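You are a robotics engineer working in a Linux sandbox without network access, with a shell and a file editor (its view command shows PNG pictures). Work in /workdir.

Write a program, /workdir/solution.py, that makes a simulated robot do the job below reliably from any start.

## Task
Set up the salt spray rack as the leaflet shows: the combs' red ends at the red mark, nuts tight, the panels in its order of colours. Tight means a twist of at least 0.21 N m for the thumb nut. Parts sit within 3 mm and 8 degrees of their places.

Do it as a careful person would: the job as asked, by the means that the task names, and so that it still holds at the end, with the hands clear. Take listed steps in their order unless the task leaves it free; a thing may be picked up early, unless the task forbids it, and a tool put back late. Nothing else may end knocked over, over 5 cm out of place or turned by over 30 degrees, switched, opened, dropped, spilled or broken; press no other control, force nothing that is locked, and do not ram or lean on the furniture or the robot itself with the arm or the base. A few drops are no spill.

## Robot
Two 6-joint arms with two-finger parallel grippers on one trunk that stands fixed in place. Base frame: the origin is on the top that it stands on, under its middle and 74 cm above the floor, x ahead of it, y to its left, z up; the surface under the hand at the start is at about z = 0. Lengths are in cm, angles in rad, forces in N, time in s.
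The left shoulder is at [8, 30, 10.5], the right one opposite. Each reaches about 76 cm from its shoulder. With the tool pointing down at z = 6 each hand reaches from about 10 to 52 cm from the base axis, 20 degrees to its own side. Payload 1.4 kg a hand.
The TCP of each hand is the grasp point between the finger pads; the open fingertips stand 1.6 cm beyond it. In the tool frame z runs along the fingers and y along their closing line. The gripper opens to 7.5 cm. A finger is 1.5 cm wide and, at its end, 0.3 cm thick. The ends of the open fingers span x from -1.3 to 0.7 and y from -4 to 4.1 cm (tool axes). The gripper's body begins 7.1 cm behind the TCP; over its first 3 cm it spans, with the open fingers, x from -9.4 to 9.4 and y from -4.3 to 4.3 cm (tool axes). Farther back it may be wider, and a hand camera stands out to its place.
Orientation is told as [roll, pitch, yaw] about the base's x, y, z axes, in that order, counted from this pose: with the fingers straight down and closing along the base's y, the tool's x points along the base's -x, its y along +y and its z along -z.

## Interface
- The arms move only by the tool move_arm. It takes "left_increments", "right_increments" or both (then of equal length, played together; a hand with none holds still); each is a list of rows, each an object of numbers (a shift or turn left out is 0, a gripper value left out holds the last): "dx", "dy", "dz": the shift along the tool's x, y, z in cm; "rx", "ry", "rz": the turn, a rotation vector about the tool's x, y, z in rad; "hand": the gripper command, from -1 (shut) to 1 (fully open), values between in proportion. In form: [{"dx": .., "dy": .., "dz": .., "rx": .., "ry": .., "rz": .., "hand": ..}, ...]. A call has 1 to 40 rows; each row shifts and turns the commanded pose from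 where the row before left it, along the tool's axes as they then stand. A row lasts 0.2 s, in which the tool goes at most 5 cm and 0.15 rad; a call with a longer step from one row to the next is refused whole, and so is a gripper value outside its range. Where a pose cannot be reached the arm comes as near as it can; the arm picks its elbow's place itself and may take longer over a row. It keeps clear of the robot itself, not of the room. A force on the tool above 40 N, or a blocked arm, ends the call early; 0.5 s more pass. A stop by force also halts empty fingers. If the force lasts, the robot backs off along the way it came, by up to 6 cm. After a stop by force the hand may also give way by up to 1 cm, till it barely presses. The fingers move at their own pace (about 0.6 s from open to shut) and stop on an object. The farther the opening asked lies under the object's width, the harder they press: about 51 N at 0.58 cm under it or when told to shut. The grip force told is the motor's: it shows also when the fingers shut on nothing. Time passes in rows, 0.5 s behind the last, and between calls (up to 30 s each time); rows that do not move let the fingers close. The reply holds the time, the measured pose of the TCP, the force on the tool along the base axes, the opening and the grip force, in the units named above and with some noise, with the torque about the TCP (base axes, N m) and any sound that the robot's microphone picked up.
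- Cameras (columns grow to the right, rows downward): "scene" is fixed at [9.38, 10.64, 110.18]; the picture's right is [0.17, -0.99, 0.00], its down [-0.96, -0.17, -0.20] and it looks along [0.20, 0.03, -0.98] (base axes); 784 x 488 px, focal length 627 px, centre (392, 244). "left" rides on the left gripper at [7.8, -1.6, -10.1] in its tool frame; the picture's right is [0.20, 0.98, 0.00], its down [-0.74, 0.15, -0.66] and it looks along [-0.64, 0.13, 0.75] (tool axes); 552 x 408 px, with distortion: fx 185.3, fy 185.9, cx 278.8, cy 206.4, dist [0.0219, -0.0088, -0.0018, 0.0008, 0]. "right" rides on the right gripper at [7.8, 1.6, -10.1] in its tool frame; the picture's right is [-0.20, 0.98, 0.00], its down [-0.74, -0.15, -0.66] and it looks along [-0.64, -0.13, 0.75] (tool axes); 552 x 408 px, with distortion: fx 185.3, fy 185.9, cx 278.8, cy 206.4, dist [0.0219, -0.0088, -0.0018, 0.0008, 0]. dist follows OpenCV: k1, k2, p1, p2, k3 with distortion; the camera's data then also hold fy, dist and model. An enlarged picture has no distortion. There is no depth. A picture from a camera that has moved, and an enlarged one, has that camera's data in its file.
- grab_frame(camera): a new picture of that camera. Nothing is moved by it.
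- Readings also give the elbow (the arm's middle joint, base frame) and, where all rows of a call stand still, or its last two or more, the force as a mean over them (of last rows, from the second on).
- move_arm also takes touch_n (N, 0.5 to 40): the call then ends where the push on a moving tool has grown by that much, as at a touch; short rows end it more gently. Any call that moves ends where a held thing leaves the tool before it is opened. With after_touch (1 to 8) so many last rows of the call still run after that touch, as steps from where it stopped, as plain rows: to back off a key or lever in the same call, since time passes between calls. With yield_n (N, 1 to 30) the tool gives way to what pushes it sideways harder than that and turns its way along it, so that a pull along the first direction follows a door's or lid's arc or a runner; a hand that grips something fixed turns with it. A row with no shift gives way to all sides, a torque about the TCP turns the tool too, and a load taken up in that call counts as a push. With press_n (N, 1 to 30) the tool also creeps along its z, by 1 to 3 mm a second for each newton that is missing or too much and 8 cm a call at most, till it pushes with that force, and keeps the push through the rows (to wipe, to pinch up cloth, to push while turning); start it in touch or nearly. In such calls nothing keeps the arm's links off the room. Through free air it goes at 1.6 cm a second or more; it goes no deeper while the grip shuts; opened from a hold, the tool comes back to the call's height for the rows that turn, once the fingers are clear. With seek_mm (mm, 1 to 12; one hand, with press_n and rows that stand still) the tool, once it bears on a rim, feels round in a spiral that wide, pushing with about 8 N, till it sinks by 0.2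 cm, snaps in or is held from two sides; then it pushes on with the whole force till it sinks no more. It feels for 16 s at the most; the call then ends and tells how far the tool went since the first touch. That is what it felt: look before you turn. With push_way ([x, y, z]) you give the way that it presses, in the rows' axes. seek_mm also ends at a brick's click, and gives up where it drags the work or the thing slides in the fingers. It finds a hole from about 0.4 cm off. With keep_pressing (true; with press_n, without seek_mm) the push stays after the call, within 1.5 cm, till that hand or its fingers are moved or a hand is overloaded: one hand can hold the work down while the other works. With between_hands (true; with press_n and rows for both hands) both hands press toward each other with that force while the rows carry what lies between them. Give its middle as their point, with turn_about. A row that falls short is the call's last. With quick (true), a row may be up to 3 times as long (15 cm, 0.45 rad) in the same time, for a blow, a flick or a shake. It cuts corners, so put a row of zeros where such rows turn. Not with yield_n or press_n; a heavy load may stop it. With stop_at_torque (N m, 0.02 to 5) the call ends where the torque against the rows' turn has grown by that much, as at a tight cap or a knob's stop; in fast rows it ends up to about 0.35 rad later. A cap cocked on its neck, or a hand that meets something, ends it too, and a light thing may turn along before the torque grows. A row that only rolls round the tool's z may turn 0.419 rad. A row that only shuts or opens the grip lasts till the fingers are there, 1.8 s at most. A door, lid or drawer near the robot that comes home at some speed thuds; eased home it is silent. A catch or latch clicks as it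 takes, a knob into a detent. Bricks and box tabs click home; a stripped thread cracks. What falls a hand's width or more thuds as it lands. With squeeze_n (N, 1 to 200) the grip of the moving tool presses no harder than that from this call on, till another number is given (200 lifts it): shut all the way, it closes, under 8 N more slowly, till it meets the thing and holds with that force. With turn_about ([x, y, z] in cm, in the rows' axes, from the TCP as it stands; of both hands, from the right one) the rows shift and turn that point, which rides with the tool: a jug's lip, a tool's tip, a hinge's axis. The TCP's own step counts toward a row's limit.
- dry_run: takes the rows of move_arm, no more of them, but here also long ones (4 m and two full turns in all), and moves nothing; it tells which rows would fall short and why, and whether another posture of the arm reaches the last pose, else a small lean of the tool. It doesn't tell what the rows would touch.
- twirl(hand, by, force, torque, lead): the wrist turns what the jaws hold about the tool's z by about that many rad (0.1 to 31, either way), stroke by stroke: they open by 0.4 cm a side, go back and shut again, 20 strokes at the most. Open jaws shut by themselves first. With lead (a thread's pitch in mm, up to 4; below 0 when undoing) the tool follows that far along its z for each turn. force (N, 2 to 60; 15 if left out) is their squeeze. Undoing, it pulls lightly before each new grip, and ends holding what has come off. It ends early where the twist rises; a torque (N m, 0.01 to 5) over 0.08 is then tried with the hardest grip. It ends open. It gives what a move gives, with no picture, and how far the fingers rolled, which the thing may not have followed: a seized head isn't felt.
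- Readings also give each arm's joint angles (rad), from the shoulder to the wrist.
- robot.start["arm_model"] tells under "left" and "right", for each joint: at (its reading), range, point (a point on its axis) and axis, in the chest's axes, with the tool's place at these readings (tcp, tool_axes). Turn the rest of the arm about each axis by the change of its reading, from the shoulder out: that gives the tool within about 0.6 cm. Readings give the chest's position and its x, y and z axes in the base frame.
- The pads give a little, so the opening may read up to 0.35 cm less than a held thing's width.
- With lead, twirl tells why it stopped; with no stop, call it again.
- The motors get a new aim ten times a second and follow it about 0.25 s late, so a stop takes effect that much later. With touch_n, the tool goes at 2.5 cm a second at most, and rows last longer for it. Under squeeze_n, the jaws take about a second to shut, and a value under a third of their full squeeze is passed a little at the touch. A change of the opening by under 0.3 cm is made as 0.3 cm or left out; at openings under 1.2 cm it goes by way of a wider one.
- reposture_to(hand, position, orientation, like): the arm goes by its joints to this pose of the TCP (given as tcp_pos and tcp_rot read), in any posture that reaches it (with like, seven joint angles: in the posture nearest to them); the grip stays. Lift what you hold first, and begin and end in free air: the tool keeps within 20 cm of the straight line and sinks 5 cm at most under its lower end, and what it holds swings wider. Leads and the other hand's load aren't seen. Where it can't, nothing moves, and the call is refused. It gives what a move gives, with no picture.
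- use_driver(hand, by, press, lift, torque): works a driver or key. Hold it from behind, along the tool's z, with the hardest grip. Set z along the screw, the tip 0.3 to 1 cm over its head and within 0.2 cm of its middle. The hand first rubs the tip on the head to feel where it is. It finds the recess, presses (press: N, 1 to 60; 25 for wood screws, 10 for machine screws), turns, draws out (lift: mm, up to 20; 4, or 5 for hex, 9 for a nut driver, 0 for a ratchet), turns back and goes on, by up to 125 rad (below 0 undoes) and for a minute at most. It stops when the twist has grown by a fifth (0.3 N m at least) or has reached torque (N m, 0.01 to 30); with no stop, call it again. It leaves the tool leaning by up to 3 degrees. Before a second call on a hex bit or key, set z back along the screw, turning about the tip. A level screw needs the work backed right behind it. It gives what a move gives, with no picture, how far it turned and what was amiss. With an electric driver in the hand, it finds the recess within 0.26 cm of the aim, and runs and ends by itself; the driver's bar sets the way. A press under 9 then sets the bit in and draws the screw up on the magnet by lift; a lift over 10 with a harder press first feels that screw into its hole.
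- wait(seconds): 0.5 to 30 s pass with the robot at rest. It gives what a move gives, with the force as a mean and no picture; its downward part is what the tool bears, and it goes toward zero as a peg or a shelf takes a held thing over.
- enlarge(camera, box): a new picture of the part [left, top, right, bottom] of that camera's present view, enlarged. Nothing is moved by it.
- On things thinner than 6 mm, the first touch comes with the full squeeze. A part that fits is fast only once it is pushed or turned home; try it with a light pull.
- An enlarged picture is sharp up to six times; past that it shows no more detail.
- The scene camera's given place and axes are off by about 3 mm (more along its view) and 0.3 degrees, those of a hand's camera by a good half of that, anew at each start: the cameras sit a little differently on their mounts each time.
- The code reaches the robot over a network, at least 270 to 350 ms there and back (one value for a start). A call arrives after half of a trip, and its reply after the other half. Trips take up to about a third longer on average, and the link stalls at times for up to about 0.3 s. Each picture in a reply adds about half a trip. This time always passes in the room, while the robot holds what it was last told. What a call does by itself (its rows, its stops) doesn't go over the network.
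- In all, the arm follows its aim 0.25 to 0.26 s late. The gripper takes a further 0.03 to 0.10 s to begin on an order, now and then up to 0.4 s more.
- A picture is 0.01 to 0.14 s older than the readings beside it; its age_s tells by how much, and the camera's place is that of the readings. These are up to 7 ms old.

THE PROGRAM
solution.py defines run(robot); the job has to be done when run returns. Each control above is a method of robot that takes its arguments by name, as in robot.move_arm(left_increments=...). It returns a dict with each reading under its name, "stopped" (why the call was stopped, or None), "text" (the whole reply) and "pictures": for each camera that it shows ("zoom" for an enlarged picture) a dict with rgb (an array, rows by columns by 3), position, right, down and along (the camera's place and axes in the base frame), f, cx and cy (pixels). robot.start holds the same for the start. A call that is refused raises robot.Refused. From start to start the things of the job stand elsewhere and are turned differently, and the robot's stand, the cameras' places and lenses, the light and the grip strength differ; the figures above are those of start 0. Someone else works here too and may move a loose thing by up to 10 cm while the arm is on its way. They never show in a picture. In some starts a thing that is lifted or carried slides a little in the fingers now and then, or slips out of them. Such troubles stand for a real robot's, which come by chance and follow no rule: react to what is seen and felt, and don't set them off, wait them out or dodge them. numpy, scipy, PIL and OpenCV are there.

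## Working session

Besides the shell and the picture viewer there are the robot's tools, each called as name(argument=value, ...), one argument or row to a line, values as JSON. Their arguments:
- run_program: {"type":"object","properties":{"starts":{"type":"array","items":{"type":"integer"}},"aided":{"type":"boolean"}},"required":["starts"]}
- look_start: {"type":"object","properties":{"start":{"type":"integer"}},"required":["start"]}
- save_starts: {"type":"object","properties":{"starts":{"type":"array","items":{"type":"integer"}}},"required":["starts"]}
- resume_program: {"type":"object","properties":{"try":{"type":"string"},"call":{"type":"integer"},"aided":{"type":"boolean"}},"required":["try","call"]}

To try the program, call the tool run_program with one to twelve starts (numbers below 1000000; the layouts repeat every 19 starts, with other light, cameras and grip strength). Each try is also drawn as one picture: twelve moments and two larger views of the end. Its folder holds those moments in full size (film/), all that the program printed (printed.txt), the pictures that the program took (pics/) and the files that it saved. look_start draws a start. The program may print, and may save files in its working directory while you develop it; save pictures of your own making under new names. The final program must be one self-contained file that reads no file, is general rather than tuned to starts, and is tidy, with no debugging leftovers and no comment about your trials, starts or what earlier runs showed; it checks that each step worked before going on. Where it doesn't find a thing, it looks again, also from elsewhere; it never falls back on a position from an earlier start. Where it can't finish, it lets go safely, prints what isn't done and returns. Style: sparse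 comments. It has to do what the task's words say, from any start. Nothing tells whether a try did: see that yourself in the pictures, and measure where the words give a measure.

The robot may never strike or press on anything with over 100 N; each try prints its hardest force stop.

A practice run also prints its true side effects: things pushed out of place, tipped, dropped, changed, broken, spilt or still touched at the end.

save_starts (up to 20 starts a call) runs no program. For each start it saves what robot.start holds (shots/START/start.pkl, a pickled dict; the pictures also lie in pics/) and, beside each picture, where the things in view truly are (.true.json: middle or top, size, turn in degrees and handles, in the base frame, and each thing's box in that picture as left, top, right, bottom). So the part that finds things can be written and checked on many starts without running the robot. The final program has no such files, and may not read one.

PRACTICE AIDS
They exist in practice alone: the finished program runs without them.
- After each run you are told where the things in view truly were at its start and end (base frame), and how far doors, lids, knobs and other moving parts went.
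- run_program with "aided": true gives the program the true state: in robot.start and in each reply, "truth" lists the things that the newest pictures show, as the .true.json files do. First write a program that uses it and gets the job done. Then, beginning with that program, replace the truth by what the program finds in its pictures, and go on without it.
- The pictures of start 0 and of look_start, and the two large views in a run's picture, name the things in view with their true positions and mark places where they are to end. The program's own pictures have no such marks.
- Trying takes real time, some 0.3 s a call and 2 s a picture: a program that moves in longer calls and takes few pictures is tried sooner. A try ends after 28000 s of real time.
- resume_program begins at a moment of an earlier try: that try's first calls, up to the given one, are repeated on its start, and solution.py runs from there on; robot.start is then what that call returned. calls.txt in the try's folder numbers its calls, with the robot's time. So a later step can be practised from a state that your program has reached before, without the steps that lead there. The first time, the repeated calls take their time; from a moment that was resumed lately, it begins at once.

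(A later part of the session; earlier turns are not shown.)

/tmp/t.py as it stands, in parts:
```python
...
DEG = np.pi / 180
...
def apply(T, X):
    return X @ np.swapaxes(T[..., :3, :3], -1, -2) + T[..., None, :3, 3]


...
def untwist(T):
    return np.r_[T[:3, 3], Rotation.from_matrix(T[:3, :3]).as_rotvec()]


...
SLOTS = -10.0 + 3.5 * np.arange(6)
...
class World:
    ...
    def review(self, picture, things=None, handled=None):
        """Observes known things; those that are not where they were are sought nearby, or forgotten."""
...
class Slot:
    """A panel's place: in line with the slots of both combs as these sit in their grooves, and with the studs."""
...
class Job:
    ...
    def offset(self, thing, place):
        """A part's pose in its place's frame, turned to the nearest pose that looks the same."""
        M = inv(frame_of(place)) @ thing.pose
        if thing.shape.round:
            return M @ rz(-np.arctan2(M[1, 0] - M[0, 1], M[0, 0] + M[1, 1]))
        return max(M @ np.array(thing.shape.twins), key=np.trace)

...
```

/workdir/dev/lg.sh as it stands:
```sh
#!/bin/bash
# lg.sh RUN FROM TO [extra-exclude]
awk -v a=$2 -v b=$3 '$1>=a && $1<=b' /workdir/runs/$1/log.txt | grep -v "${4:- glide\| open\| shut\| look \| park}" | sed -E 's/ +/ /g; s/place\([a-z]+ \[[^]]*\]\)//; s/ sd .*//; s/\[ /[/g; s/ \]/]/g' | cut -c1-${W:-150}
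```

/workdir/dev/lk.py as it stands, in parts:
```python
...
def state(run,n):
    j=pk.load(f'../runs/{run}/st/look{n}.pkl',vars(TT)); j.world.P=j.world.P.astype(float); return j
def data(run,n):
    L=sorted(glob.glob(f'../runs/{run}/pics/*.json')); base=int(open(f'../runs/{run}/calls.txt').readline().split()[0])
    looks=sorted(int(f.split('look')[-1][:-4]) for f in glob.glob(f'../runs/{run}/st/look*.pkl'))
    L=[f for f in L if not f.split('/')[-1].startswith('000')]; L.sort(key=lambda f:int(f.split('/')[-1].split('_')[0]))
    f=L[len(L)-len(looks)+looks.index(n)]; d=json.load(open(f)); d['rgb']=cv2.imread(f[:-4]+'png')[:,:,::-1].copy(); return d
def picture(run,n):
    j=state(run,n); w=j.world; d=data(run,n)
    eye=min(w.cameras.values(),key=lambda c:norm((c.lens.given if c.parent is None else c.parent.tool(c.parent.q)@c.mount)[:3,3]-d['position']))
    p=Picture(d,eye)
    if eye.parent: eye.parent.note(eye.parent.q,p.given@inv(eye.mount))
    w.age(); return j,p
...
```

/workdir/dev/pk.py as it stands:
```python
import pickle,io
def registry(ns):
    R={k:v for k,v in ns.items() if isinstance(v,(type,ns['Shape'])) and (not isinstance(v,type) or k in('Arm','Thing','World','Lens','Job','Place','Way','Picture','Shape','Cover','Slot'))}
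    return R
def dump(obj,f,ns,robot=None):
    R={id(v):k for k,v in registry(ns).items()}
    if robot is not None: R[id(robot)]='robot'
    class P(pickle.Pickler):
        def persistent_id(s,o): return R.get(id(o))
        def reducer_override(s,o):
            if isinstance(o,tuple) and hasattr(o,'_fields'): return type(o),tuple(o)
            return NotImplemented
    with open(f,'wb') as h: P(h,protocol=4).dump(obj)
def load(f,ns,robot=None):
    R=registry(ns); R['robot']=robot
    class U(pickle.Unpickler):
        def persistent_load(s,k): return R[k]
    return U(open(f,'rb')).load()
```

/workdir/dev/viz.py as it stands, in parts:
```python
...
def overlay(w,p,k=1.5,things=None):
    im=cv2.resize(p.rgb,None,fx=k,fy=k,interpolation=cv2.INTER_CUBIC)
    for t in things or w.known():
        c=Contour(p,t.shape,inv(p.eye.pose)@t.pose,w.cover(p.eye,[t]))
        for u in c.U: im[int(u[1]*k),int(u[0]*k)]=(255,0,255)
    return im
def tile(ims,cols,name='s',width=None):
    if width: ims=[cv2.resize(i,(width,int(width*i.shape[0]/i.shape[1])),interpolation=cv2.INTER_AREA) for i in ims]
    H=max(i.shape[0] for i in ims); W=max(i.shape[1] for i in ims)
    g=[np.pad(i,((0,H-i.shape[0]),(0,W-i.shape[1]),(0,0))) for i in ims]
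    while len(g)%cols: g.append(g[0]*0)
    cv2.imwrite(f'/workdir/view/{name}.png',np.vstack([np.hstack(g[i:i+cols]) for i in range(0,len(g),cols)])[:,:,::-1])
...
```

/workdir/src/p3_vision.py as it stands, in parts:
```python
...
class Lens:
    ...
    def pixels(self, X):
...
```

run_program(
  starts=[56,61,64,67,62,69,70,71],
)

```text
start 56: the program ran to its end; ended at 1837 s after 1112 calls; force stops 0; side effects: none; picture: runs/050_start56/film.png
truly, at the start (base frame, cm): rack base middle [30.5, 26.6, 2.5], turned -87.0 degrees; slotted comb middle [43.7, 47.2, 1.6], turned 91.0 degrees; clamp bar middle [3.7, 11.1, 0.5], turned -161.0 degrees; slotted comb middle [48.9, 9.7, 1.6], turned -96.0 degrees; clamp bar middle [18.2, 17.3, 0.5], turned 4.0 degrees; silver test panel middle [18.1, 57.7, 5.6], turned -60.0 degrees; red test panel middle [12.0, 68.0, 5.6], turned -60.0 degrees; gold test panel middle [22.2, 50.8, 5.6], turned -60.0 degrees; blue test panel middle [14.0, 64.6, 5.6], turned -60.0 degrees; black test panel middle [20.0, 54.5, 5.6], turned -60.0 degrees; green test panel middle [16.1, 61.1, 5.6], turned -60.0 degrees; fog cylinder middle [16.2, 37.9, 5.0], turned 4.0 degrees; fog funnel middle [9.9, 13.4, 3.9], turned 128.0 degrees; fog cylinder middle [31.0, -0.2, 5.0], turned 4.0 degrees; fog funnel middle [17.3, -19.4, 3.9], turned 87.0 degrees; thumb nut middle [23.2, 0.4, 0.8], turned -62.0 degrees
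truly, at the end (base frame, cm): rack base middle [30.5, 26.9, 2.5], turned -87.0 degrees; slotted comb middle [29.0, 26.9, 3.0], turned -88.0 degrees; clamp bar middle [27.5, 13.0, 2.9], turned -88.0 degrees; slotted comb middle [24.6, 26.6, 3.0], turned -87.0 degrees; clamp bar middle [26.1, 40.5, 2.9], turned 93.0 degrees; silver test panel middle [26.6, 34.9, 6.8], turned -87.0 degrees; red test panel middle [26.8, 31.4, 6.8], turned -87.0 degrees; gold test panel middle [26.9, 27.9, 6.8], turned -87.0 degrees; blue test panel middle [27.1, 24.4, 6.8], turned -87.0 degrees; black test panel middle [27.2, 20.9, 6.8], turned -87.0 degrees; green test panel middle [27.3, 17.4, 6.8], turned -87.0 degrees; fog cylinder middle [36.0, 19.7, 6.4], turned -119.0 degrees; fog funnel middle [35.2, 34.6, 11.0], turned -113.0 degrees; fog cylinder middle [35.2, 34.6, 6.4], turned 37.0 degrees; fog funnel middle [36.0, 19.7, 11.0], turned 121.0 degrees; thumb nut middle [26.1, 40.5, 4.2], turned -36.0 degrees
trying anew: the left arm was stopped: stopped in row 7 (left hand): the held thing left the tool; the commanded pose is now the measured one
the comb has left the hand
trying anew: the left arm was stopped: stopped in row 21 (left hand): the held thing left the tool; the commanded pose is now the measured one
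the red panel does not sit well
missing [] 1112

start 61: the program ran to its end; ended at 232 s after 154 calls; force stops 0; side effects: none; picture: runs/050_start61/film.png
truly, at the start (base frame, cm): rack base middle [31.1, 21.8, 2.5], turned -89.0 degrees; slotted comb middle [45.7, 44.0, 1.6], turned -79.0 degrees; clamp bar middle [27.8, -31.6, 0.5], turned 45.0 degrees; slotted comb middle [43.5, 7.3, 1.6], turned -89.0 degrees; clamp bar middle [34.7, -7.8, 0.5], turned 92.0 degrees; silver test panel middle [27.9, 53.1, 5.6], turned -70.0 degrees; red test panel middle [23.8, 64.4, 5.6], turned -70.0 degrees; gold test panel middle [30.7, 45.6, 5.6], turned -70.0 degrees; blue test panel middle [25.2, 60.6, 5.6], turned -70.0 degrees; black test panel middle [29.2, 49.6, 5.6], turned -70.0 degrees; green test panel middle [26.6, 56.8, 5.6], turned -70.0 degrees; fog cylinder middle [33.9, -0.2, 5.0], turned 18.0 degrees; fog funnel middle [21.9, -0.8, 3.9], turned -82.0 degrees; fog cylinder middle [54.3, -4.4, 5.0], turned 124.0 degrees; fog funnel middle [43.5, -19.7, 3.9], turned -154.0 degrees; thumb nut middle [13.8, -1.6, 0.8], turned 7.0 degrees
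truly, at the end (base frame, cm): rack base middle [31.1, 21.8, 2.5], turned -89.0 degrees; slotted comb middle [45.7, 44.0, 1.6], turned -79.0 degrees; clamp bar middle [27.8, -31.6, 0.5], turned 45.0 degrees; slotted comb middle [43.5, 7.3, 1.6], turned -89.0 degrees; clamp bar middle [34.7, -7.8, 0.5], turned 92.0 degrees; silver test panel middle [27.9, 53.1, 5.6], turned -70.0 degrees; red test panel middle [23.8, 64.4, 5.6], turned -70.0 degrees; gold test panel middle [30.7, 45.6, 5.6], turned -70.0 degrees; blue test panel middle [25.2, 60.6, 5.6], turned -70.0 degrees; black test panel middle [29.2, 49.6, 5.6], turned -70.0 degrees; green test panel middle [26.6, 56.8, 5.6], turned -70.0 degrees; fog cylinder middle [33.9, -0.2, 5.0], turned 18.0 degrees; fog funnel middle [21.9, -0.8, 3.9], turned -82.0 degrees; fog cylinder middle [54.3, -4.4, 5.0], turned 124.0 degrees; fog funnel middle [43.5, -19.7, 3.9], turned -154.0 degrees; thumb nut middle [13.8, -1.6, 0.8], turned 7.0 degrees
trying anew: the colours cannot be told
trying anew: the colours cannot be told
trying anew: the colours cannot be told
giving up the order of the panels is not known 152
missing ['funnel', 'funnel', 'cylinder', 'cylinder', 'comb', 'comb', 'nut', 'nut', 'bar', 'bar', 'panel', 'panel', 'panel', 'panel', 'panel', 'panel'] 154

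start 64: the program ran to its end; ended at 2584 s after 1651 calls; force stops 0; side effects: none; picture: runs/050_start64/film.png
truly, at the start (base frame, cm): rack base middle [22.1, -24.6, 2.5], turned -92.0 degrees; slotted comb middle [42.4, 6.2, 1.6], turned -109.0 degrees; clamp bar middle [44.8, -66.7, 0.5], turned -70.0 degrees; slotted comb middle [46.5, -32.7, 1.6], turned -91.0 degrees; clamp bar middle [11.1, -60.9, 0.5], turned -67.0 degrees; silver test panel middle [28.3, 5.5, 5.6], turned -79.0 degrees; red test panel middle [26.1, 17.3, 5.6], turned -79.0 degrees; gold test panel middle [29.7, -2.3, 5.6], turned -79.0 degrees; blue test panel middle [26.8, 13.4, 5.6], turned -79.0 degrees; black test panel middle [28.9, 1.9, 5.6], turned -79.0 degrees; green test panel middle [27.5, 9.5, 5.6], turned -79.0 degrees; fog cylinder middle [34.5, -47.8, 5.0], turned -109.0 degrees; fog funnel middle [39.3, -35.4, 3.9], turned -97.0 degrees; fog cylinder middle [31.2, -74.1, 5.0], turned -176.0 degrees; fog funnel middle [41.0, -71.7, 1.6], turned -55.0 degrees; thumb nut middle [6.8, -48.8, 0.8], turned 27.0 degrees
truly, at the end (base frame, cm): rack base middle [22.1, -24.7, 2.5], turned -92.0 degrees; slotted comb middle [16.2, -24.4, 3.0], turned -92.0 degrees; clamp bar middle [17.8, -38.2, 2.9], turned -92.0 degrees; slotted comb middle [20.5, -24.6, 3.0], turned -92.0 degrees; clamp bar middle [18.8, -10.7, 2.9], turned 88.0 degrees; silver test panel middle [18.7, -16.4, 6.8], turned -92.0 degrees; red test panel middle [18.5, -19.9, 6.8], turned -92.0 degrees; gold test panel middle [18.6, -23.4, 6.8], turned -92.0 degrees; blue test panel middle [18.4, -26.9, 6.8], turned -92.0 degrees; black test panel middle [18.3, -30.4,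 6.8], turned -92.0 degrees; green test panel middle [18.1, -33.9, 6.8], turned -92.0 degrees; fog cylinder middle [27.4, -17.4, 6.4], turned -98.0 degrees; fog funnel middle [27.5, -17.4, 11.1], turned -84.0 degrees; fog cylinder middle [27.0, -32.4, 6.4], turned -132.0 degrees; fog funnel middle [27.0, -32.4, 11.0], turned -12.0 degrees; thumb nut middle [17.9, -38.3, 4.2], turned 56.0 degrees
the silver panel does not sit well
trying anew: the funnel does not go into its place
missing [] 1651

start 67: the program ran to its end; ended at 2500 s after 1540 calls; force stops 0; side effects: none; picture: runs/050_start67/film.png
truly, at the start (base frame, cm): rack base middle [30.9, -10.6, 2.5], turned -91.0 degrees; slotted comb middle [47.4, -1.1, 1.6], turned -91.0 degrees; clamp bar middle [24.1, -50.0, 0.5], turned -3.0 degrees; slotted comb middle [43.4, -21.7, 1.6], turned -87.0 degrees; clamp bar middle [45.1, -48.6, 0.5], turned 67.0 degrees; silver test panel middle [26.1, 19.5, 5.6], turned -73.0 degrees; red test panel middle [22.5, 31.0, 5.6], turned -73.0 degrees; gold test panel middle [28.5, 11.9, 5.6], turned -73.0 degrees; blue test panel middle [23.7, 27.2, 5.6], turned -73.0 degrees; black test panel middle [27.2, 16.0, 5.6], turned -73.0 degrees; green test panel middle [24.9, 23.3, 5.6], turned -73.0 degrees; fog cylinder middle [14.8, 2.9, 5.0], turned 15.0 degrees; fog funnel middle [22.7, -34.9, 3.9], turned -150.0 degrees; fog cylinder middle [14.2, -59.6, 5.0], turned 164.0 degrees; fog funnel middle [35.5, -58.2, 3.9], turned 49.0 degrees; thumb nut middle [17.2, -44.9, 0.8], turned -37.0 degrees
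truly, at the end (base frame, cm): rack base middle [30.9, -10.8, 2.5], turned -91.0 degrees; slotted comb middle [25.0, -10.8, 3.0], turned -91.0 degrees; clamp bar middle [27.1, -24.5, 2.9], turned 90.0 degrees; slotted comb middle [29.4, -10.8, 3.0], turned -91.0 degrees; clamp bar middle [27.4, 3.1, 2.9], turned 89.0 degrees; silver test panel middle [27.4, -2.7, 6.8], turned -91.0 degrees; red test panel middle [27.3, -6.2, 6.8], turned -91.0 degrees; gold test panel middle [27.2, -9.7, 6.8], turned -91.0 degrees; blue test panel middle [27.3, -13.2, 6.8], turned -91.0 degrees; black test panel middle [27.1, -16.7, 6.8], turned -91.0 degrees; green test panel middle [27.2, -20.2, 6.8], turned -91.0 degrees; fog cylinder middle [35.9, -18.4, 6.4], turned -61.0 degrees; fog funnel middle [35.9, -18.4, 11.0], turned -91.0 degrees; fog cylinder middle [36.1, -3.3, 6.4], turned -77.0 degrees; fog funnel middle [36.1, -3.3, 11.1], turned 123.0 degrees; thumb nut middle [27.1, -24.5, 4.2], turned -152.0 degrees
trying anew: the fingers do not get round the nut
the silver panel does not sit well
the blue panel does not sit well
the green panel does not sit well
the blue panel does not sit well
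trying anew: the cylinder is not seen in its place
missing [] 1540

start 62: the program ran to its end; ended at 2171 s after 1284 calls; force stops 0; side effects: none; picture: runs/050_start62/film.png
truly, at the start (base frame, cm): rack base middle [33.4, 31.8, 2.5], turned -89.0 degrees; slotted comb middle [44.5, 47.5, 1.6], turned -90.0 degrees; clamp bar middle [56.0, 6.3, 0.5], turned -149.0 degrees; slotted comb middle [44.5, 12.5, 1.6], turned -90.0 degrees; clamp bar middle [15.6, 7.6, 0.5], turned -100.0 degrees; silver test panel middle [31.8, 63.2, 5.6], turned -96.0 degrees; red test panel middle [33.0, 75.2, 5.6], turned -96.0 degrees; gold test panel middle [31.0, 55.3, 5.6], turned -96.0 degrees; blue test panel middle [32.6, 71.2, 5.6], turned -96.0 degrees; black test panel middle [31.4, 59.6, 5.6], turned -96.0 degrees; green test panel middle [32.2, 67.2, 5.6], turned -96.0 degrees; fog cylinder middle [55.7, -8.0, 5.0], turned 90.0 degrees; fog funnel middle [27.6, 7.0, 3.9], turned -125.0 degrees; fog cylinder middle [20.7, -9.7, 5.0], turned 162.0 degrees; fog funnel middle [26.4, -21.4, 3.9], turned -77.0 degrees; thumb nut middle [11.2, -1.1, 0.8], turned 84.0 degrees
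truly, at the end (base frame, cm): rack base middle [33.4, 31.9, 2.5], turned -89.0 degrees; slotted comb middle [27.5, 31.7, 3.0], turned -89.0 degrees; clamp bar middle [29.9, 18.0, 2.9], turned -90.0 degrees; slotted comb middle [31.8, 31.8, 3.0], turned -89.0 degrees; clamp bar middle [29.4, 45.7, 2.9], turned -90.0 degrees; silver test panel middle [29.5, 39.9, 6.8], turned -89.0 degrees; red test panel middle [29.7, 36.4, 6.8], turned -89.0 degrees; gold test panel middle [29.6, 32.9, 6.8], turned -89.0 degrees; blue test panel middle [29.9, 29.4, 6.8], turned -89.0 degrees; black test panel middle [29.8, 25.9, 6.8], turned -89.0 degrees; green test panel middle [29.9, 22.4, 6.8], turned -89.0 degrees; fog cylinder middle [38.7, 24.4, 6.4], turned -161.0 degrees; fog funnel middle [38.3, 39.4, 11.0], turned 177.0 degrees; fog cylinder middle [38.3, 39.4, 6.4], turned -63.0 degrees; fog funnel middle [38.7, 24.4, 11.1], turned -3.0 degrees; thumb nut middle [29.9, 18.0, 4.2], turned 18.0 degrees
trying anew: the nut does not go into its place
trying anew: the left arm was stopped: stopped in row 10 (left hand): the held thing left the tool; the commanded pose is now the measured one
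the gold panel has left the hand
the red panel does not sit well
the blue panel does not sit well
missing [] 1284

start 69: the program ran to its end; ended at 2118 s after 1326 calls; force stops 0; side effects: none; picture: runs/050_start69/film.png
truly, at the start (base frame, cm): rack base middle [28.1, 30.7, 2.5], turned -92.0 degrees; slotted comb middle [42.9, 48.7, 1.6], turned -88.0 degrees; clamp bar middle [12.8, 13.9, 0.5], turned 114.0 degrees; slotted comb middle [43.0, 14.3, 1.6], turned -85.0 degrees; clamp bar middle [12.1, -15.8, 0.5], turned -51.0 degrees; silver test panel middle [18.8, 60.5, 5.6], turned -123.0 degrees; red test panel middle [25.4, 70.5, 5.6], turned -123.0 degrees; gold test panel middle [14.5, 53.8, 5.6], turned -123.0 degrees; blue test panel middle [23.2, 67.2, 5.6], turned -123.0 degrees; black test panel middle [16.8, 57.4, 5.6], turned -123.0 degrees; green test panel middle [21.0, 63.8, 5.6], turned -123.0 degrees; fog cylinder middle [24.5, 8.4, 5.0], turned 34.0 degrees; fog funnel middle [31.5, -22.6, 3.9], turned 133.0 degrees; fog cylinder middle [12.4, -0.9, 5.0], turned 56.0 degrees; fog funnel middle [33.6, 3.0, 3.9], turned -100.0 degrees; thumb nut middle [21.2, -1.2, 0.8], turned 94.0 degrees
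truly, at the end (base frame, cm): rack base middle [27.8, 30.4, 2.5], turned -94.0 degrees; slotted comb middle [21.9, 30.8, 3.0], turned -94.0 degrees; clamp bar middle [25.0, 44.4, 2.9], turned 86.0 degrees; slotted comb middle [26.3, 30.5, 3.0], turned -94.0 degrees; clamp bar middle [23.3, 16.9, 2.9], turned 86.0 degrees; silver test panel middle [24.6, 38.7, 6.8], turned 86.0 degrees; red test panel middle [24.4, 35.2, 6.8], turned 86.0 degrees; gold test panel middle [24.2, 31.8, 6.8], turned 86.0 degrees; blue test panel middle [24.0, 28.3, 6.8], turned 86.0 degrees; black test panel middle [23.7, 24.8, 6.8], turned 86.0 degrees; green test panel middle [23.4, 21.3, 6.8], turned 86.0 degrees; fog cylinder middle [33.4, 37.6, 6.4], turned 123.0 degrees; fog funnel middle [32.4, 22.7, 11.1], turned -168.0 degrees; fog cylinder middle [32.4, 22.7, 6.4], turned 141.0 degrees; fog funnel middle [33.4, 37.6, 11.1], turned -76.0 degrees; thumb nut middle [23.2, 16.9, 4.2], turned 78.0 degrees
trying anew: the nut is not where it was
trying anew: the left arm was stopped: stopped in row 13 (left hand): the held thing left the tool; the commanded pose is now the measured one
the blue panel does not sit well
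the gold panel does not sit well
the red panel does not sit well
missing [] 1326

start 70: the program ran to its end; ended at 2350 s after 1475 calls; force stops 0; side effects: none; picture: runs/050_start70/film.png
truly, at the start (base frame, cm): rack base middle [32.1, -20.1, 2.5], turned -88.0 degrees; slotted comb middle [43.9, -1.8, 1.6], turned -88.0 degrees; clamp bar middle [39.0, -44.4, 0.5], turned 99.0 degrees; slotted comb middle [46.2, -35.5, 1.6], turned -88.0 degrees; clamp bar middle [18.6, -25.9, 0.5], turned -178.0 degrees; silver test panel middle [20.0, 10.6, 5.6], turned -108.0 degrees; red test panel middle [23.7, 22.0, 5.6], turned -108.0 degrees; gold test panel middle [17.6, 2.9, 5.6], turned -108.0 degrees; blue test panel middle [22.5, 18.2, 5.6], turned -108.0 degrees; black test panel middle [18.9, 7.1, 5.6], turned -108.0 degrees; green test panel middle [21.3, 14.4, 5.6], turned -108.0 degrees; fog cylinder middle [45.3, -62.9, 5.0], turned 73.0 degrees; fog funnel middle [28.5, -47.6, 3.9], turned 165.0 degrees; fog cylinder middle [17.4, -67.9, 5.0], turned 136.0 degrees; fog funnel middle [16.2, -52.4, 3.9], turned -94.0 degrees; thumb nut middle [9.8, -52.6, 0.8], turned 91.0 degrees
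truly, at the end (base frame, cm): rack base middle [32.6, -21.0, 2.5], turned -86.0 degrees; slotted comb middle [26.8, -21.4, 3.0], turned -86.0 degrees; clamp bar middle [28.0, -7.5, 2.9], turned 95.0 degrees; slotted comb middle [31.2, -21.1, 3.0], turned -86.0 degrees; clamp bar middle [29.9, -35.0, 2.9], turned 94.0 degrees; silver test panel middle [28.5, -13.2, 6.8], turned 94.0 degrees; red test panel middle [28.5, -16.7, 6.8], turned -86.0 degrees; gold test panel middle [28.8, -20.2, 6.8], turned -86.0 degrees; blue test panel middle [29.1, -23.7, 6.8], turned -86.0 degrees; black test panel middle [29.4, -27.2, 6.8], turned -86.0 degrees; green test panel middle [29.7, -30.6, 6.8], turned -86.0 degrees; fog cylinder middle [38.3, -28.1, 6.4], turned 61.0 degrees; fog funnel middle [37.1, -13.1, 11.0], turned -116.0 degrees; fog cylinder middle [37.1, -13.1, 6.4], turned -116.0 degrees; fog funnel middle [38.3, -28.1, 11.0], turned 91.0 degrees; thumb nut middle [29.9, -35.0, 4.2], turned 84.0 degrees
trying anew: the bar is not where it was
trying anew: the right arm was stopped: stopped in row 36 (right hand): the held thing left the tool; the commanded pose is now the measured one
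trying anew: the fingers do not get round the nut
trying anew: the right arm was stopped: stopped in row 19 (right hand): the held thing left the tool; the commanded pose is now the measured one
trying anew: the right arm was stopped: stopped in row 24 (right hand): the held thing left the tool; the commanded pose is now the measured one
trying anew: the right arm was stopped: stopped in row 26 (right hand): the held thing left the tool; the commanded pose is now the measured one
trying anew: the right arm was stopped: stopped in row 32 (right hand): the held thing left the tool; the commanded pose is now the measured one
trying anew: the right arm was stopped: stopped in row 27 (right hand): the held thing left the tool; the commanded pose is now the measured one
missing [] 1475

start 71: the program ran to its end; ended at 1995 s after 1257 calls; force stops 0; side effects: none; picture: runs/050_start71/film.png
truly, at the start (base frame, cm): rack base middle [31.0, 21.8, 2.5], turned -89.0 degrees; slotted comb middle [44.7, 34.1, 1.6], turned -89.0 degrees; clamp bar middle [19.2, -28.7, 0.5], turned 107.0 degrees; slotted comb middle [43.5, -2.3, 1.6], turned 86.0 degrees; clamp bar middle [36.8, -5.0, 0.5], turned -8.0 degrees; silver test panel middle [32.0, 52.2, 5.6], turned -66.0 degrees; red test panel middle [27.1, 63.1, 5.6], turned -66.0 degrees; gold test panel middle [35.3, 44.9, 5.6], turned -66.0 degrees; blue test panel middle [28.7, 59.5, 5.6], turned -66.0 degrees; black test panel middle [33.5, 48.9, 5.6], turned -66.0 degrees; green test panel middle [30.4, 55.9, 5.6], turned -66.0 degrees; fog cylinder middle [29.1, -33.0, 5.0], turned -61.0 degrees; fog funnel middle [17.7, -20.8, 3.9], turned -40.0 degrees; fog cylinder middle [13.9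, 6.8, 5.0], turned -103.0 degrees; fog funnel middle [16.8, -3.4, 3.9], turned 70.0 degrees; thumb nut middle [27.3, -8.6, 0.8], turned -144.0 degrees
truly, at the end (base frame, cm): rack base middle [31.0, 21.8, 2.5], turned -89.0 degrees; slotted comb middle [29.5, 21.7, 3.0], turned -89.0 degrees; clamp bar middle [27.5, 8.0, 2.9], turned 90.0 degrees; slotted comb middle [25.1, 21.7, 3.0], turned -89.0 degrees; clamp bar middle [27.1, 35.6, 2.9], turned 91.0 degrees; silver test panel middle [27.2, 29.8, 6.8], turned -89.0 degrees; red test panel middle [27.2, 26.3, 6.8], turned -89.0 degrees; gold test panel middle [27.4, 22.8, 6.8], turned -89.0 degrees; blue test panel middle [27.3, 19.3, 6.8], turned -89.0 degrees; black test panel middle [27.4, 15.8, 6.8], turned -89.0 degrees; green test panel middle [27.4, 12.3, 6.8], turned -89.0 degrees; fog cylinder middle [36.3, 14.4, 6.4], turned 17.0 degrees; fog funnel middle [36.3, 14.4, 11.0], turned 17.0 degrees; fog cylinder middle [35.9, 29.4, 6.4], turned -12.0 degrees; fog funnel middle [35.9, 29.5, 11.0], turned 161.0 degrees; thumb nut middle [27.0, 35.5, 4.2], turned 157.0 degrees
trying anew: the fingers do not get round the cylinder
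missing [] 1257
```

```bash
cd /workdir/dev; W=230 ./lg.sh 050_start61 0 75 ' glide\| open\| park\|travel\|resync' | head -70
```

```text
 0 0s survey*
 7 9s found leaflet0 [55.55 26.57 0.]
 7 9s found funnel3 [44.28 -19.34 -0.08]
 7 9s found funnel4 [22.86 -0.51 -0.1]
 7 9s found comb7 [46.75 44.11 -0.]
 7 9s found comb8 [44.34 7.49 -0.]
 7 9s found nut9 [14.68 -1.08 0.]
 7 9s found nut10 [8.79 -6.53 0.]
 7 9s found bar11 [35.4 -7.33 0.5]
 7 9s found bar12 [28.44 -31.03 0.5]
 7 9s found stand13 [29.63 51.29 -0.]
 7 9s look scene {}
 8 9s found cylinder5 [34.23 0.14 -0.]
 8 9s found cylinder6 [54.42 -4.12 -0.]
 8 9s look scene zoom {leaflet0:True funnel3:True funnel4:True comb8:True nut9:True nut10:True bar11:True bar12:True}
 9 9s forget stand13
 9 9s found block2 [28.46 51.58 -0.]
 9 9s found stand13 [34.31 -19.2 -0.]
 9 9s look scene zoom {leaflet0:True funnel3:True funnel4:True cylinder5:True cylinder6:True comb7:True comb8:True nut9:True nut10:True bar11:True stand13:True}
 10 9s look scene zoom {leaflet0:True block2:True comb7:True comb8:True panel14:True panel15:True panel16:True panel17:True panel18:True panel19:True}
 13 24s found base1 [31.09 22.1 -0.]
 13 24s look left {leaflet0:True funnel3:True funnel4:True cylinder5:True cylinder6:True comb7:True comb8:True nut9:True nut10:True bar11:True bar12:True stand13:True}
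 16 29s look left {leaflet0:True base1:True block2:True funnel3:True cylinder5:True cylinder6:True comb7:True comb8:True bar11:True panel14:True panel15:True panel16:True panel17:True panel18:True panel19:False}
 19 34s look left {leaflet0:True base1:True block2:True comb7:True panel14:True panel15:True panel16:True panel17:True panel18:True panel19:False}
 24 42s look right {leaflet0:True base1:True block2:True funnel3:True funnel4:True cylinder5:True cylinder6:True comb8:True nut9:True bar11:True bar12:True stand13:True panel14:True panel15:True panel16:True panel17:True panel18:T
 27 46s look right {leaflet0:True funnel3:True cylinder5:True cylinder6:True comb8:True bar11:True bar12:True stand13:True}
 27 46s colour_order*
 27 46s look_at [28.43 51.49 6.] 10
 31 52s look left {leaflet0:True block2:True comb7:True panel14:True panel15:True panel16:True panel17:True panel18:True}
 32 52s look left zoom {leaflet0:True block2:True comb7:True panel14:True panel15:True panel16:True panel17:True panel18:True}
 32 52s look_at [28.43 51.46 5.99] 10
 36 58s look left {block2:True comb7:True panel14:True panel15:True panel16:True panel17:True}
 37 58s look left zoom {block2:True comb7:True panel14:True panel15:True panel16:True panel17:True}
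 37 58s look_at [28.44 51.46 5.98] 10
 41 64s look left {leaflet0:True block2:True comb7:True panel14:True panel15:True panel16:True panel17:True panel18:True panel19:False}
 42 64s look left zoom {leaflet0:True block2:True comb7:True panel14:True panel15:True panel16:True panel17:True panel18:True panel19:False}
 42 64s look_at [28.4 51.46 5.98] 10
 46 71s look left {block2:True comb7:True panel14:True panel15:True panel16:True panel17:True}
 47 71s look left zoom {block2:True comb7:True panel14:True panel15:True panel16:True panel17:True panel18:True}
 47 71s look_at [28.37 51.47 5.98] 10
 51 76s look left {base1:True block2:True comb7:True panel14:True panel15:True panel16:True panel17:True panel18:True panel19:False}
 52 76s look left zoom {base1:True block2:True comb7:True panel14:True panel15:True panel16:True panel17:True panel18:True panel19:False}
 52 76s look_at [28.39 51.5 5.97] 10
 56 86s look left {base1:True block2:True funnel3:True cylinder5:True comb7:True bar11:True stand13:True panel14:True panel15:True panel16:True panel17:True panel18:True panel19:False}
 57 86s look left zoom {base1:True block2:True comb7:True panel14:True panel15:True panel16:True panel17:True panel18:True panel19:False}
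 57 86s look_at [28.4 51.5 5.97] 10
 61 94s look left {leaflet0:True block2:True comb7:True panel14:True panel15:True panel16:True panel17:True panel18:True}
 62 94s look left zoom {leaflet0:True block2:True comb7:True panel14:True panel15:True panel16:True panel17:True panel18:True}
 62 94s look_at [28.4 51.51 5.97] 10
 66 102s look left {panel14:True panel15:True panel16:True panel17:True panel18:True}
 67 102s look left zoom {block2:True comb7:True panel14:True panel15:True panel16:True panel17:True panel18:True}
 67 102s colour_order TROUBLE the colours cannot be told
 67 102s recover
 67 102s colour_order*
 67 102s look_at [28.4 51.52 5.97] 10
 71 109s look left {leaflet0:True base1:True block2:True comb7:True panel14:True panel15:True panel16:True panel17:True panel18:True panel19:False}
 72 109s look left zoom {leaflet0:True base1:True block2:True comb7:True panel14:True panel15:True panel16:True panel17:True panel18:True panel19:False}
 72 109s look_at [28.39 51.55 5.97] 10
```

```bash
cd /workdir/dev; for s in 56 62 64 67 69; do echo "== $s"; grep -E "INSPECT.*BAD|shift_over" ../runs/050_start$s/log.txt | sed -E 's/ +/ /g; s/\[ /[/g; s/place\(.*//' | cut -c1-120; done; sed -n 1,68p ../src/p3_vision.py
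```

```text
== 56
 806 1374s shift_over red panel14 way(1.6 left f152 t0 o1.3) 
 888 1496s INSPECT red panel14 [-0.19 0.07 0.26] [-0.36 3.36 0.19] h 0.29 BAD
== 62
 998 1708s INSPECT red panel19 [-0.07 -0.33 0.11] [0.2 2.62 -0.6 ] h 0.13 BAD
 998 1708s shift_over red panel19 way(1.4 left f12 t0 o1.3) 
1040 1779s INSPECT blue panel18 [-0.21 -0.21 0.45] [0.08 2.7 -0.17] h 0.46 BAD
== 64
1234 1998s INSPECT silver panel17 [-0.08 0.23 -0.01] [-0.23 2.5 0. ] h 0.01 BAD
1234 1998s shift_over silver panel17 way(1.3 right f19 t1 o1.3) 
== 67
 774 1345s shift_over gold panel19 way(0.0 right f17 t1 o2.2) 
1141 1885s INSPECT silver panel17 [-0.05 0.58 0.01] [-0.2 2.34 -0.26] h 0.02 BAD
1141 1885s shift_over silver panel17 way(1.1 right f19 t1 o1.3) 
1181 1946s INSPECT blue panel15 [-0.21 -0.34 0.41] [-0.02 2.66 -0. ] h 0.42 BAD
1233 2026s INSPECT green panel16 [-0.14 -0.19 0.21] [-0.07 2.73 -0.47] h 0.22 BAD
1233 2026s shift_over green panel16 way(0.1 right f21 t1 o2.2) 
1280 2100s INSPECT blue panel15 [-0.21 -0.17 0.36] [-0.43 3.17 -0.16] h 0.39 BAD
== 69
 979 1633s INSPECT blue panel18 [-0.19 -0.12 0.25] [-0.52 3.66 -0.65] h 0.29 BAD
1289 2046s INSPECT gold panel14 [-0.16 -0.09 0.22] [-0.16 2.81 0.12] h 0.24 BAD
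1289 2046s INSPECT red panel19 [-0.1 -0.08 0.22] [-0.01 2.64 0.05] h 0.22 BAD
1289 2046s shift_over gold panel14 way(1.7 left f150 t0 o1.3) 


# ---------------------------------------------------------------- pictures

TABLE_TINT = np.array([-0.26, -0.01])


class Lens:
    def __init__(self, data):
        self.size = np.array(np.shape(data["rgb"])[1::-1])
        self.focal = np.array([data["f"], data.get("fy", data["f"])])
        self.centre = np.array([data["cx"], data["cy"]])
        self.distortion = data.get("dist")
        left, _, right = np.linalg.svd(np.c_[data["right"], data["down"], data["along"]])
        self.given = shift(*data["position"])
        self.given[:3, :3] = left @ right

    def pixels(self, X):
        p = X[..., :2] / np.maximum(X[..., 2:], 0.5)
        if self.distortion is not None:
            k1, k2, p1, p2, _ = self.distortion
            x, y = p[..., 0], p[..., 1]
            r2 = np.minimum(x * x + y * y, 5)
            g = 1 + k1 * r2 + k2 * r2 * r2
            p = np.stack([x * g + 2 * p1 * x * y + p2 * (r2 + 2 * x * x),
                          y * g + p1 * (r2 + 2 * y * y) + 2 * p2 * x * y], -1)
        return p * self.focal + self.centre

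    def shows(self, U, border=3):
        return ((U > border) & (U < self.size - border)).all(-1)

    def may_show(self, X):
        U = self.pixels(X[X[:, 2] > 1])
        return len(U) > 0 and (U.max(0) > 0).all() and (U.min(0) < self.size).all()


class Picture(Lens):
    def __init__(self, data, eye):
        super().__init__(data)
        self.eye, self.rgb = eye, np.asarray(data["rgb"])
        L = np.log(cv2.GaussianBlur(self.rgb.astype(np.float32), (0, 0), 0.6) + 20)
        self.shades = np.dstack([L.mean(2), 1.3 * (L[..., 0] - L[..., 1]), L[..., 2] - L[..., 1]])
        self.sort_colours()

    def sort_colours(self):
        """Maps of how well each pixel fits each colour, with the table as white balance."""
        L = np.log(cv2.GaussianBlur(self.rgb.astype(np.float32), (0, 0), 0.8) + 10)
        u, v, light = L[..., 0] - L[..., 1], L[..., 2] - L[..., 1], L[..., 1]
        table = (u < -0.14) & (u > -0.45) & (v - u > 0.13) & (np.abs(v) < 0.15) & (light > 4.2)
        if table.mean() > 0.06:
            self.eye.cast = np.array([np.median(u[table]), np.median(v[table])]) - TABLE_TINT
        level = np.median(light[table]) if table.mean() > 0.02 else np.percentile(light, 60) + 0.25
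        u, v, light = u - self.eye.cast[0], v - self.eye.cast[1], light - level
        self.tints = np.dstack([u, v, light])
        table = ramp(u, -0.09, -0.19) * ramp(np.abs(v), 0.25, 0.12) * ramp(light, -1.3, -0.8)
        red = ramp(u, 0.15, 0.4) * ramp(v + 0.4 * u, -0.1, 0.08)
        blue = ramp(v, 0.16, 0.33) * ramp(u, 0.1, -0.1)
        yellow = ramp(v, -0.25, -0.5) * ramp(u, -0.27, -0.12) * ramp(u + 0.3 * v, 0.14, 0.02)
        orange = ramp(v + 0.4 * u, 0, -0.2) * ramp(u + 0.3 * v, 0.1, 0.25)
        green = ramp(u, -0.15, -0.3) * ramp(v, -0.15, -0.28)
        white = ramp(np.hypot(u + 0.03, v + 0.03), 0.24, 0.15) * ramp(light, -0.3, -0.05)
        paint = np.maximum.reduce([red, blue, yellow, green])
        self.maps = np.stack([0 * u, 1 - table, white, ramp(light, -0.55, -0.95), red, blue, yellow, orange, paint])
        self.maps = self.maps.astype(np.float32)

    def sample(self, maps, colour, U):
        I = np.clip(U, 0, self.size - 1).astype(int)
        return maps[colour, I[..., 1], I[..., 0]]
```

```bash
cd /workdir/dev; export OMP_NUM_THREADS=1 OPENBLAS_NUM_THREADS=1; cat > y25.py <<'EOF'
from lk import *
run,idx,a,b=sys.argv[1],*map(int,sys.argv[2:5])
looks=sorted(int(f.split('look')[-1][:-4]) for f in glob.glob(f'../runs/{run}/st/look*.pkl'))
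last=None;prev=None
for n in [k for k in looks if a<=k<=b]:
    j=state(run,n); w=j.world; t=w.things[idx]
    if t.parent is not w.base: continue
    slot=Slot(w,SLOTS[j.order.index(t)]); d=untwist(j.offset(t,slot)); sd=np.sqrt(np.diag(w.P)[t.slot])
    if last is None or np.abs(d[:3]-last).max()>0.035: print('after',prev,d[:3].round(2),(d[3:]/DEG).round(1),'sd',sd[:3].round(2)); last=d[:3]
    prev=n
EOF
python y25.py 050_start67 15 500 1290; echo; python y25.py 050_start62 18 700 1045; echo;  python y25.py 050_start69 14 700 1295
```

```text
after None [-0.05 -0.18 -0.  ] [-0.   2.8 -0. ] sd [0.05 0.08 0.04]
after 954 [-0.04 -0.14  0.02] [-0.2  2.3 -0.1] sd [0.03 0.04 0.03]
after 1102 [-0.05 -0.16  0.05] [-0.1  2.4  0.4] sd [0.03 0.03 0.03]
after 1176 [-0.14 -0.3   0.23] [0.  3.1 1.1] sd [0.05 0.05 0.07]
after 1177 [-0.2  -0.39  0.38] [-0.   3.   0.9] sd [0.04 0.11 0.06]
after 1181 [-0.21 -0.34  0.41] [-0.   2.7 -0. ] sd [0.04 0.07 0.07]
after 1185 [-0.14 -0.33  0.37] [-0.   2.6 -0.2] sd [0.03 0.05 0.06]
after 1189 [-0.05 -0.02  0.  ] [-0.   2.8  0. ] sd [0.05 0.08 0.04]
after 1219 [-0.05  0.03  0.01] [ 0.1  2.5 -0.4] sd [0.03 0.04 0.04]
after 1233 [-0.05  0.08  0.  ] [ 0.   2.5 -0.4] sd [0.02 0.05 0.03]
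after 1237 [-0.05  0.11  0.  ] [ 0.1  2.5 -0.3] sd [0.01 0.04 0.03]
after 1254 [-0.05  0.07  0.04] [ 0.1  2.5 -0.2] sd [0.01 0.03 0.02]
after 1275 [-0.16 -0.07  0.22] [-0.3  3.5  0.6] sd [0.04 0.05 0.08]
after 1276 [-0.18 -0.12  0.36] [-0.3  3.4  0.6] sd [0.03 0.11 0.07]
after 1280 [-0.21 -0.17  0.36] [-0.4  3.2 -0.2] sd [0.04 0.06 0.07]
after 1284 [-0.15 -0.16  0.32] [-0.3  2.9 -0.2] sd [0.03 0.05 0.06]

after None [-0.05 -0.05  0.  ] [-0.   2.8 -0. ] sd [0.05 0.08 0.04]
after 808 [-0.04 -0.01  0.02] [-0.2  2.2 -0.1] sd [0.03 0.05 0.04]
after 1002 [-0.02 -0.01  0.06] [-0.1  2.7  0.2] sd [0.03 0.04 0.03]
after 1035 [-0.19 -0.15  0.31] [0.2 3.  0.1] sd [0.05 0.05 0.06]
after 1036 [-0.24 -0.22  0.42] [-0.1  2.9 -0.1] sd [0.03 0.1  0.05]
after 1044 [-0.11 -0.22  0.37] [ 0.2  2.9 -0.2] sd [0.03 0.05 0.05]

after None [-0.05 -0.04  0.  ] [ 0.   2.8 -0. ] sd [0.05 0.08 0.04]
after 890 [-0.04 -0.01 -0.04] [-0.3  2.4 -0.1] sd [0.02 0.02 0.03]
after 969 [-0.06 -0.02  0.01] [-0.4  2.7  0.2] sd [0.03 0.03 0.03]
after 1173 [-0.07 -0.05 -0.02] [-0.3  2.6 -0.1] sd [0.01 0.03 0.02]
after 1284 [-0.16 -0.11  0.13] [-0.4  3.4  0.9] sd [0.04 0.05 0.07]
after 1285 [-0.19 -0.15  0.21] [-0.3  3.4  0.8] sd [0.03 0.11 0.05]
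after 1289 [-0.16 -0.09  0.22] [-0.2  2.8  0.1] sd [0.04 0.05 0.06]
after 1293 [-0.1  -0.08  0.14] [-0.2  2.8  0.2] sd [0.03 0.04 0.05]
```

```bash
cd /workdir/dev; export OMP_NUM_THREADS=1 OPENBLAS_NUM_THREADS=1; cat > y26.py <<'EOF'
from lk import *
ims=[]
for run,n in (('050_start67',1176),('050_start67',1177),('050_start62',1035),('050_start69',1284)):
    j,p=picture(run,n); w=j.world; w.review(p)
    im=overlay(w,p,2.2 if p.distortion is not None else 1.1); 
    if p.distortion is not None:
        U=p.pixels(apply(inv(p.eye.pose)@w.base.pose,np.array([[0,-3.7,7.]])))[0]*2.2
        x=int(np.clip(U[0]-303,0,im.shape[1]-607)); y=int(np.clip(U[1]-224,0,im.shape[0]-448)); im=im[y:y+448,x:x+607]
    im=np.ascontiguousarray(im[:448,:607]); cv2.putText(im,f'{run[-2:]} {n}',(4,16),0,0.6,(255,255,0),2); ims.append(im)
tile(ims,2)
EOF
python y26.py; sed -n '/^class Contour/,/^def candidates/p' ../src/p3_vision.py
```

```text
class Contour:
    """Points on the visible edges of a shape with the pose M in a picture's camera frame."""

    def __init__(self, picture, shape, M, cover):
        eye, E = inv(M)[:3, 3], shape.edges
        front1, front2 = (((eye - E[:, :3]) * E[:, k:k + 3]).sum(1) > 0 for k in (6, 9))
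        keep = np.where(E[:, 12] > 0, front1 | front2, front1 != front2)
        E, colour = E[keep], np.where(front1 & front2, PLAIN, E[:, 13])[keep].astype(int)
        a, d = E[:, :3], E[:, 3:6] - E[:, :3]
        sight = a + d / 2 - eye
        count = norm(np.cross(d, sight), axis=1) / np.maximum((sight ** 2).sum(1), 25) * picture.focal[0]
        count /= np.clip(count.sum() / 150, 1.2, 3)
        ends = np.r_[0, np.cumsum(np.minimum(count, 400))]
        u = np.arange(0.5, ends[-1])
        i = np.searchsorted(ends, u) - 1
        X = a[i] + d[i] * ((u - ends[i]) / (ends[i + 1] - ends[i]))[:, None]
        Y = apply(M, X)
        ok = (Y[:, 2] > 2) & picture.shows(picture.pixels(Y), 4)
        ok[ok] = ~pierced(X[ok], eye, shape.solids, -0.03)
        self.whole = ok.sum()
        ok[ok] = ~cover.hides(Y[ok])
        ok[np.flatnonzero(ok)[RNG.permutation(ok.sum())[900:]]] = False
        self.X, self.Y, i = X[ok], Y[ok], i[ok]
        self.U, self.colour, self.edge = picture.pixels(self.Y), colour[i], np.flatnonzero(keep)[i]
        T = unit(picture.pixels(apply(M, self.X + 0.01 * unit(d[i]))) - self.U)
        N = np.c_[-T[:, 1], T[:, 0]]
        inward = picture.pixels(apply(M, self.X + 0.01 * E[i, 14:17])) - self.U
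        self.N = N * np.where((inward * N).sum(1) < 0, -1, 1)[:, None]


def pixel_jacobian(picture, M, X):
    U = picture.pixels(apply(M, X))
    return np.stack([(picture.pixels(apply(M @ twist(1e-4 * e), X)) - U) * 1e4 for e in np.eye(6)], 2)


def align(picture, U, N, colour, J, C):
    """The twist, within the spread C, that best puts outlines around their colours."""
    used = np.flatnonzero(colour > 0)
    if len(used) < 8:
        return np.zeros(6)
    used = RNG.permutation(used)[:250]
    U, N, colour, root = U[used], N[used], colour[used], np.linalg.cholesky(C)
    J = (J[used] @ root).astype(np.float32)
    weight = 1 / np.sqrt(np.bincount(colour)[colour])
    weight /= weight.sum()
    width = np.median(np.sqrt((J ** 2).sum((1, 2)) / 2))
    Z = np.vstack([np.zeros(6), RNG.normal(size=(1200, 6)) * 1.2])
    maps, scale = picture.maps.copy(), 1.0
    while True:
        blur = max(1.2, 0.4 * width * scale)
        for c in np.unique(colour):
            maps[c] = cv2.blur(cv2.blur(picture.maps[c], (int(1.2 * blur) * 2 + 1,) * 2), (int(blur) * 2 + 1,) * 2)
        Q = U + (Z.astype(np.float32) @ J.reshape(-1, 6).T).reshape(len(Z), -1, 2)
        contrast = picture.sample(maps, colour, Q + blur * N) - picture.sample(maps, colour, Q - blur * N)
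        best = Z[np.argsort(0.002 * (Z * Z).sum(1) - contrast @ weight)[:16]]
        if width * scale < 1.0:
            return root @ best[0]
        scale *= 0.65
        Z = np.vstack([best, np.repeat(best, 24, 0) + RNG.normal(size=(384, 6)) * scale * 0.65])


def nearest_steps(strength, expected, window):
    s = (np.arange(strength.shape[1]) - strength.shape[1] // 2) * 0.5
    peak = np.zeros(strength.shape, bool)
    peak[:, 1:-1] = (strength[:, 1:-1] >= strength[:, :-2]) & (strength[:, 1:-1] > strength[:, 2:])
    score = peak * strength / (strength + 0.05) * np.exp(-0.5 * ((s - expected[:, None]) / window) ** 2)
    j, rows = np.clip(score.argmax(1), 1, len(s) - 2), np.arange(len(strength))
    a, b, c = strength[rows, j - 1], strength[rows, j], strength[rows, j + 1]
    offset = s[j] + 0.25 * np.clip((a - c) / np.minimum(a - 2 * b + c, -1e-6), -1, 1)
    return offset, np.where(score[rows, j] > 0.02, (b / (b + 0.04)) ** 2, 0)


class Fit:
    """A shape's pose in a picture, sought within the spread C around M; quality is the share of edges met."""

    def __init__(self, picture, shape, M, C, cover, coarse=0):
        self.M, self.quality, self.contrast, self.points = M, 0.0, 0.0, 0
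        total, prior = np.zeros(7), block_diag(inv(C), 0)
        blur = np.diag([0] * 6 + [1 / 0.3 ** 2])  # blur moves all edges in or out alike
        for window, scale in [(0, 1)] + [(2.5, coarse)] * (coarse > 0) + [(2.5, 1), (1.5, 1), (1.0, 1)]:
            c = Contour(picture, shape, self.M, cover)
            if len(c.X) < 15:
                return
            J = pixel_jacobian(picture, self.M, c.X)
            if shape.round:
                J[..., 5] = 0
            if window == 0:
                d = align(picture, c.U, c.N, c.colour, J, C)
            else:
                J = np.c_[(J * c.N[..., None]).sum(1) / scale, np.ones(len(J))]
                strength = picture.steps(c.U, c.N, 7, scale, c.colour)
                noise = 0.35 ** 2 + (0.015 * picture.focal[0] / scale / np.median(c.Y[:, 2])) ** 2
                d = np.r_[self.best_start(strength, J[:, :6], C, total[:6]), 0] if window == 2.5 else np.zeros(7)
                for _ in range(4):
                    offset, weight = nearest_steps(strength, J @ d, window)
                    weight = weight / (1 + ((offset - J @ d) / (0.5 * window)) ** 2)
                    W = J.T * weight * min(1, 40 / max(weight.sum(), 1)) / noise
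                    d = np.linalg.solve(W @ J + prior + blur, W @ offset - prior @ total)
            total[:6] += d[:6]
            self.M = self.M @ twist(d[:6])
        self.contour, self.points = c, len(c.X)
        miss = offset - J @ d
        self.met = (np.abs(miss) < 1) & (weight > 0.1)
        self.quality = self.met.mean()
        coloured = c.colour > 0
        if coloured.sum() > 5:
            inside, outside = (picture.sample(picture.maps, c.colour, c.U + k * c.N) for k in (2, -2))
            self.contrast = (inside - outside)[coloured].mean()
        noise = inv(W @ J + 0.01 * prior + blur)
        self.noise = noise[:6, :6]
        self.shifted = untwist(inv(M) @ self.M) + (noise @ (W @ miss - 0.01 * prior @ total - blur @ d))[:6]

    @staticmethod
    def best_start(strength, J, C, total):
        """Tries many small twists, so that the fit does not settle on a neighbouring line."""
        root = np.linalg.cholesky(inv(inv(C) + J.T @ J / (len(J) * 1.5)))
        used = RNG.permutation(len(J))[:300]
        gain = np.sqrt(strength[used] / (strength[used] + 0.1))
        D, rows = np.vstack([np.zeros(6), RNG.normal(size=(900, 6)) @ root.T]), np.arange(len(used))
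        for scale in (0.6, 0.35, 0.2, 0.1):
            smooth = gaussian_filter1d(gain, 3 * scale, axis=1)
            j = np.clip(np.rint(D @ J[used].T * 2).astype(int) + gain.shape[1] // 2, 0, gain.shape[1] - 1)
            cost = 0.003 * (((D + total) @ inv(C)) * (D + total)).sum(1) - smooth[rows, j].mean(1)
            best = D[np.argsort(cost)[:12]]
            D = np.vstack([best, np.repeat(best, 25, 0) + RNG.normal(size=(300, 6)) @ root.T * scale])
        return best[0]


def candidates(picture, camera, shape, rest, cover, allowed):
```

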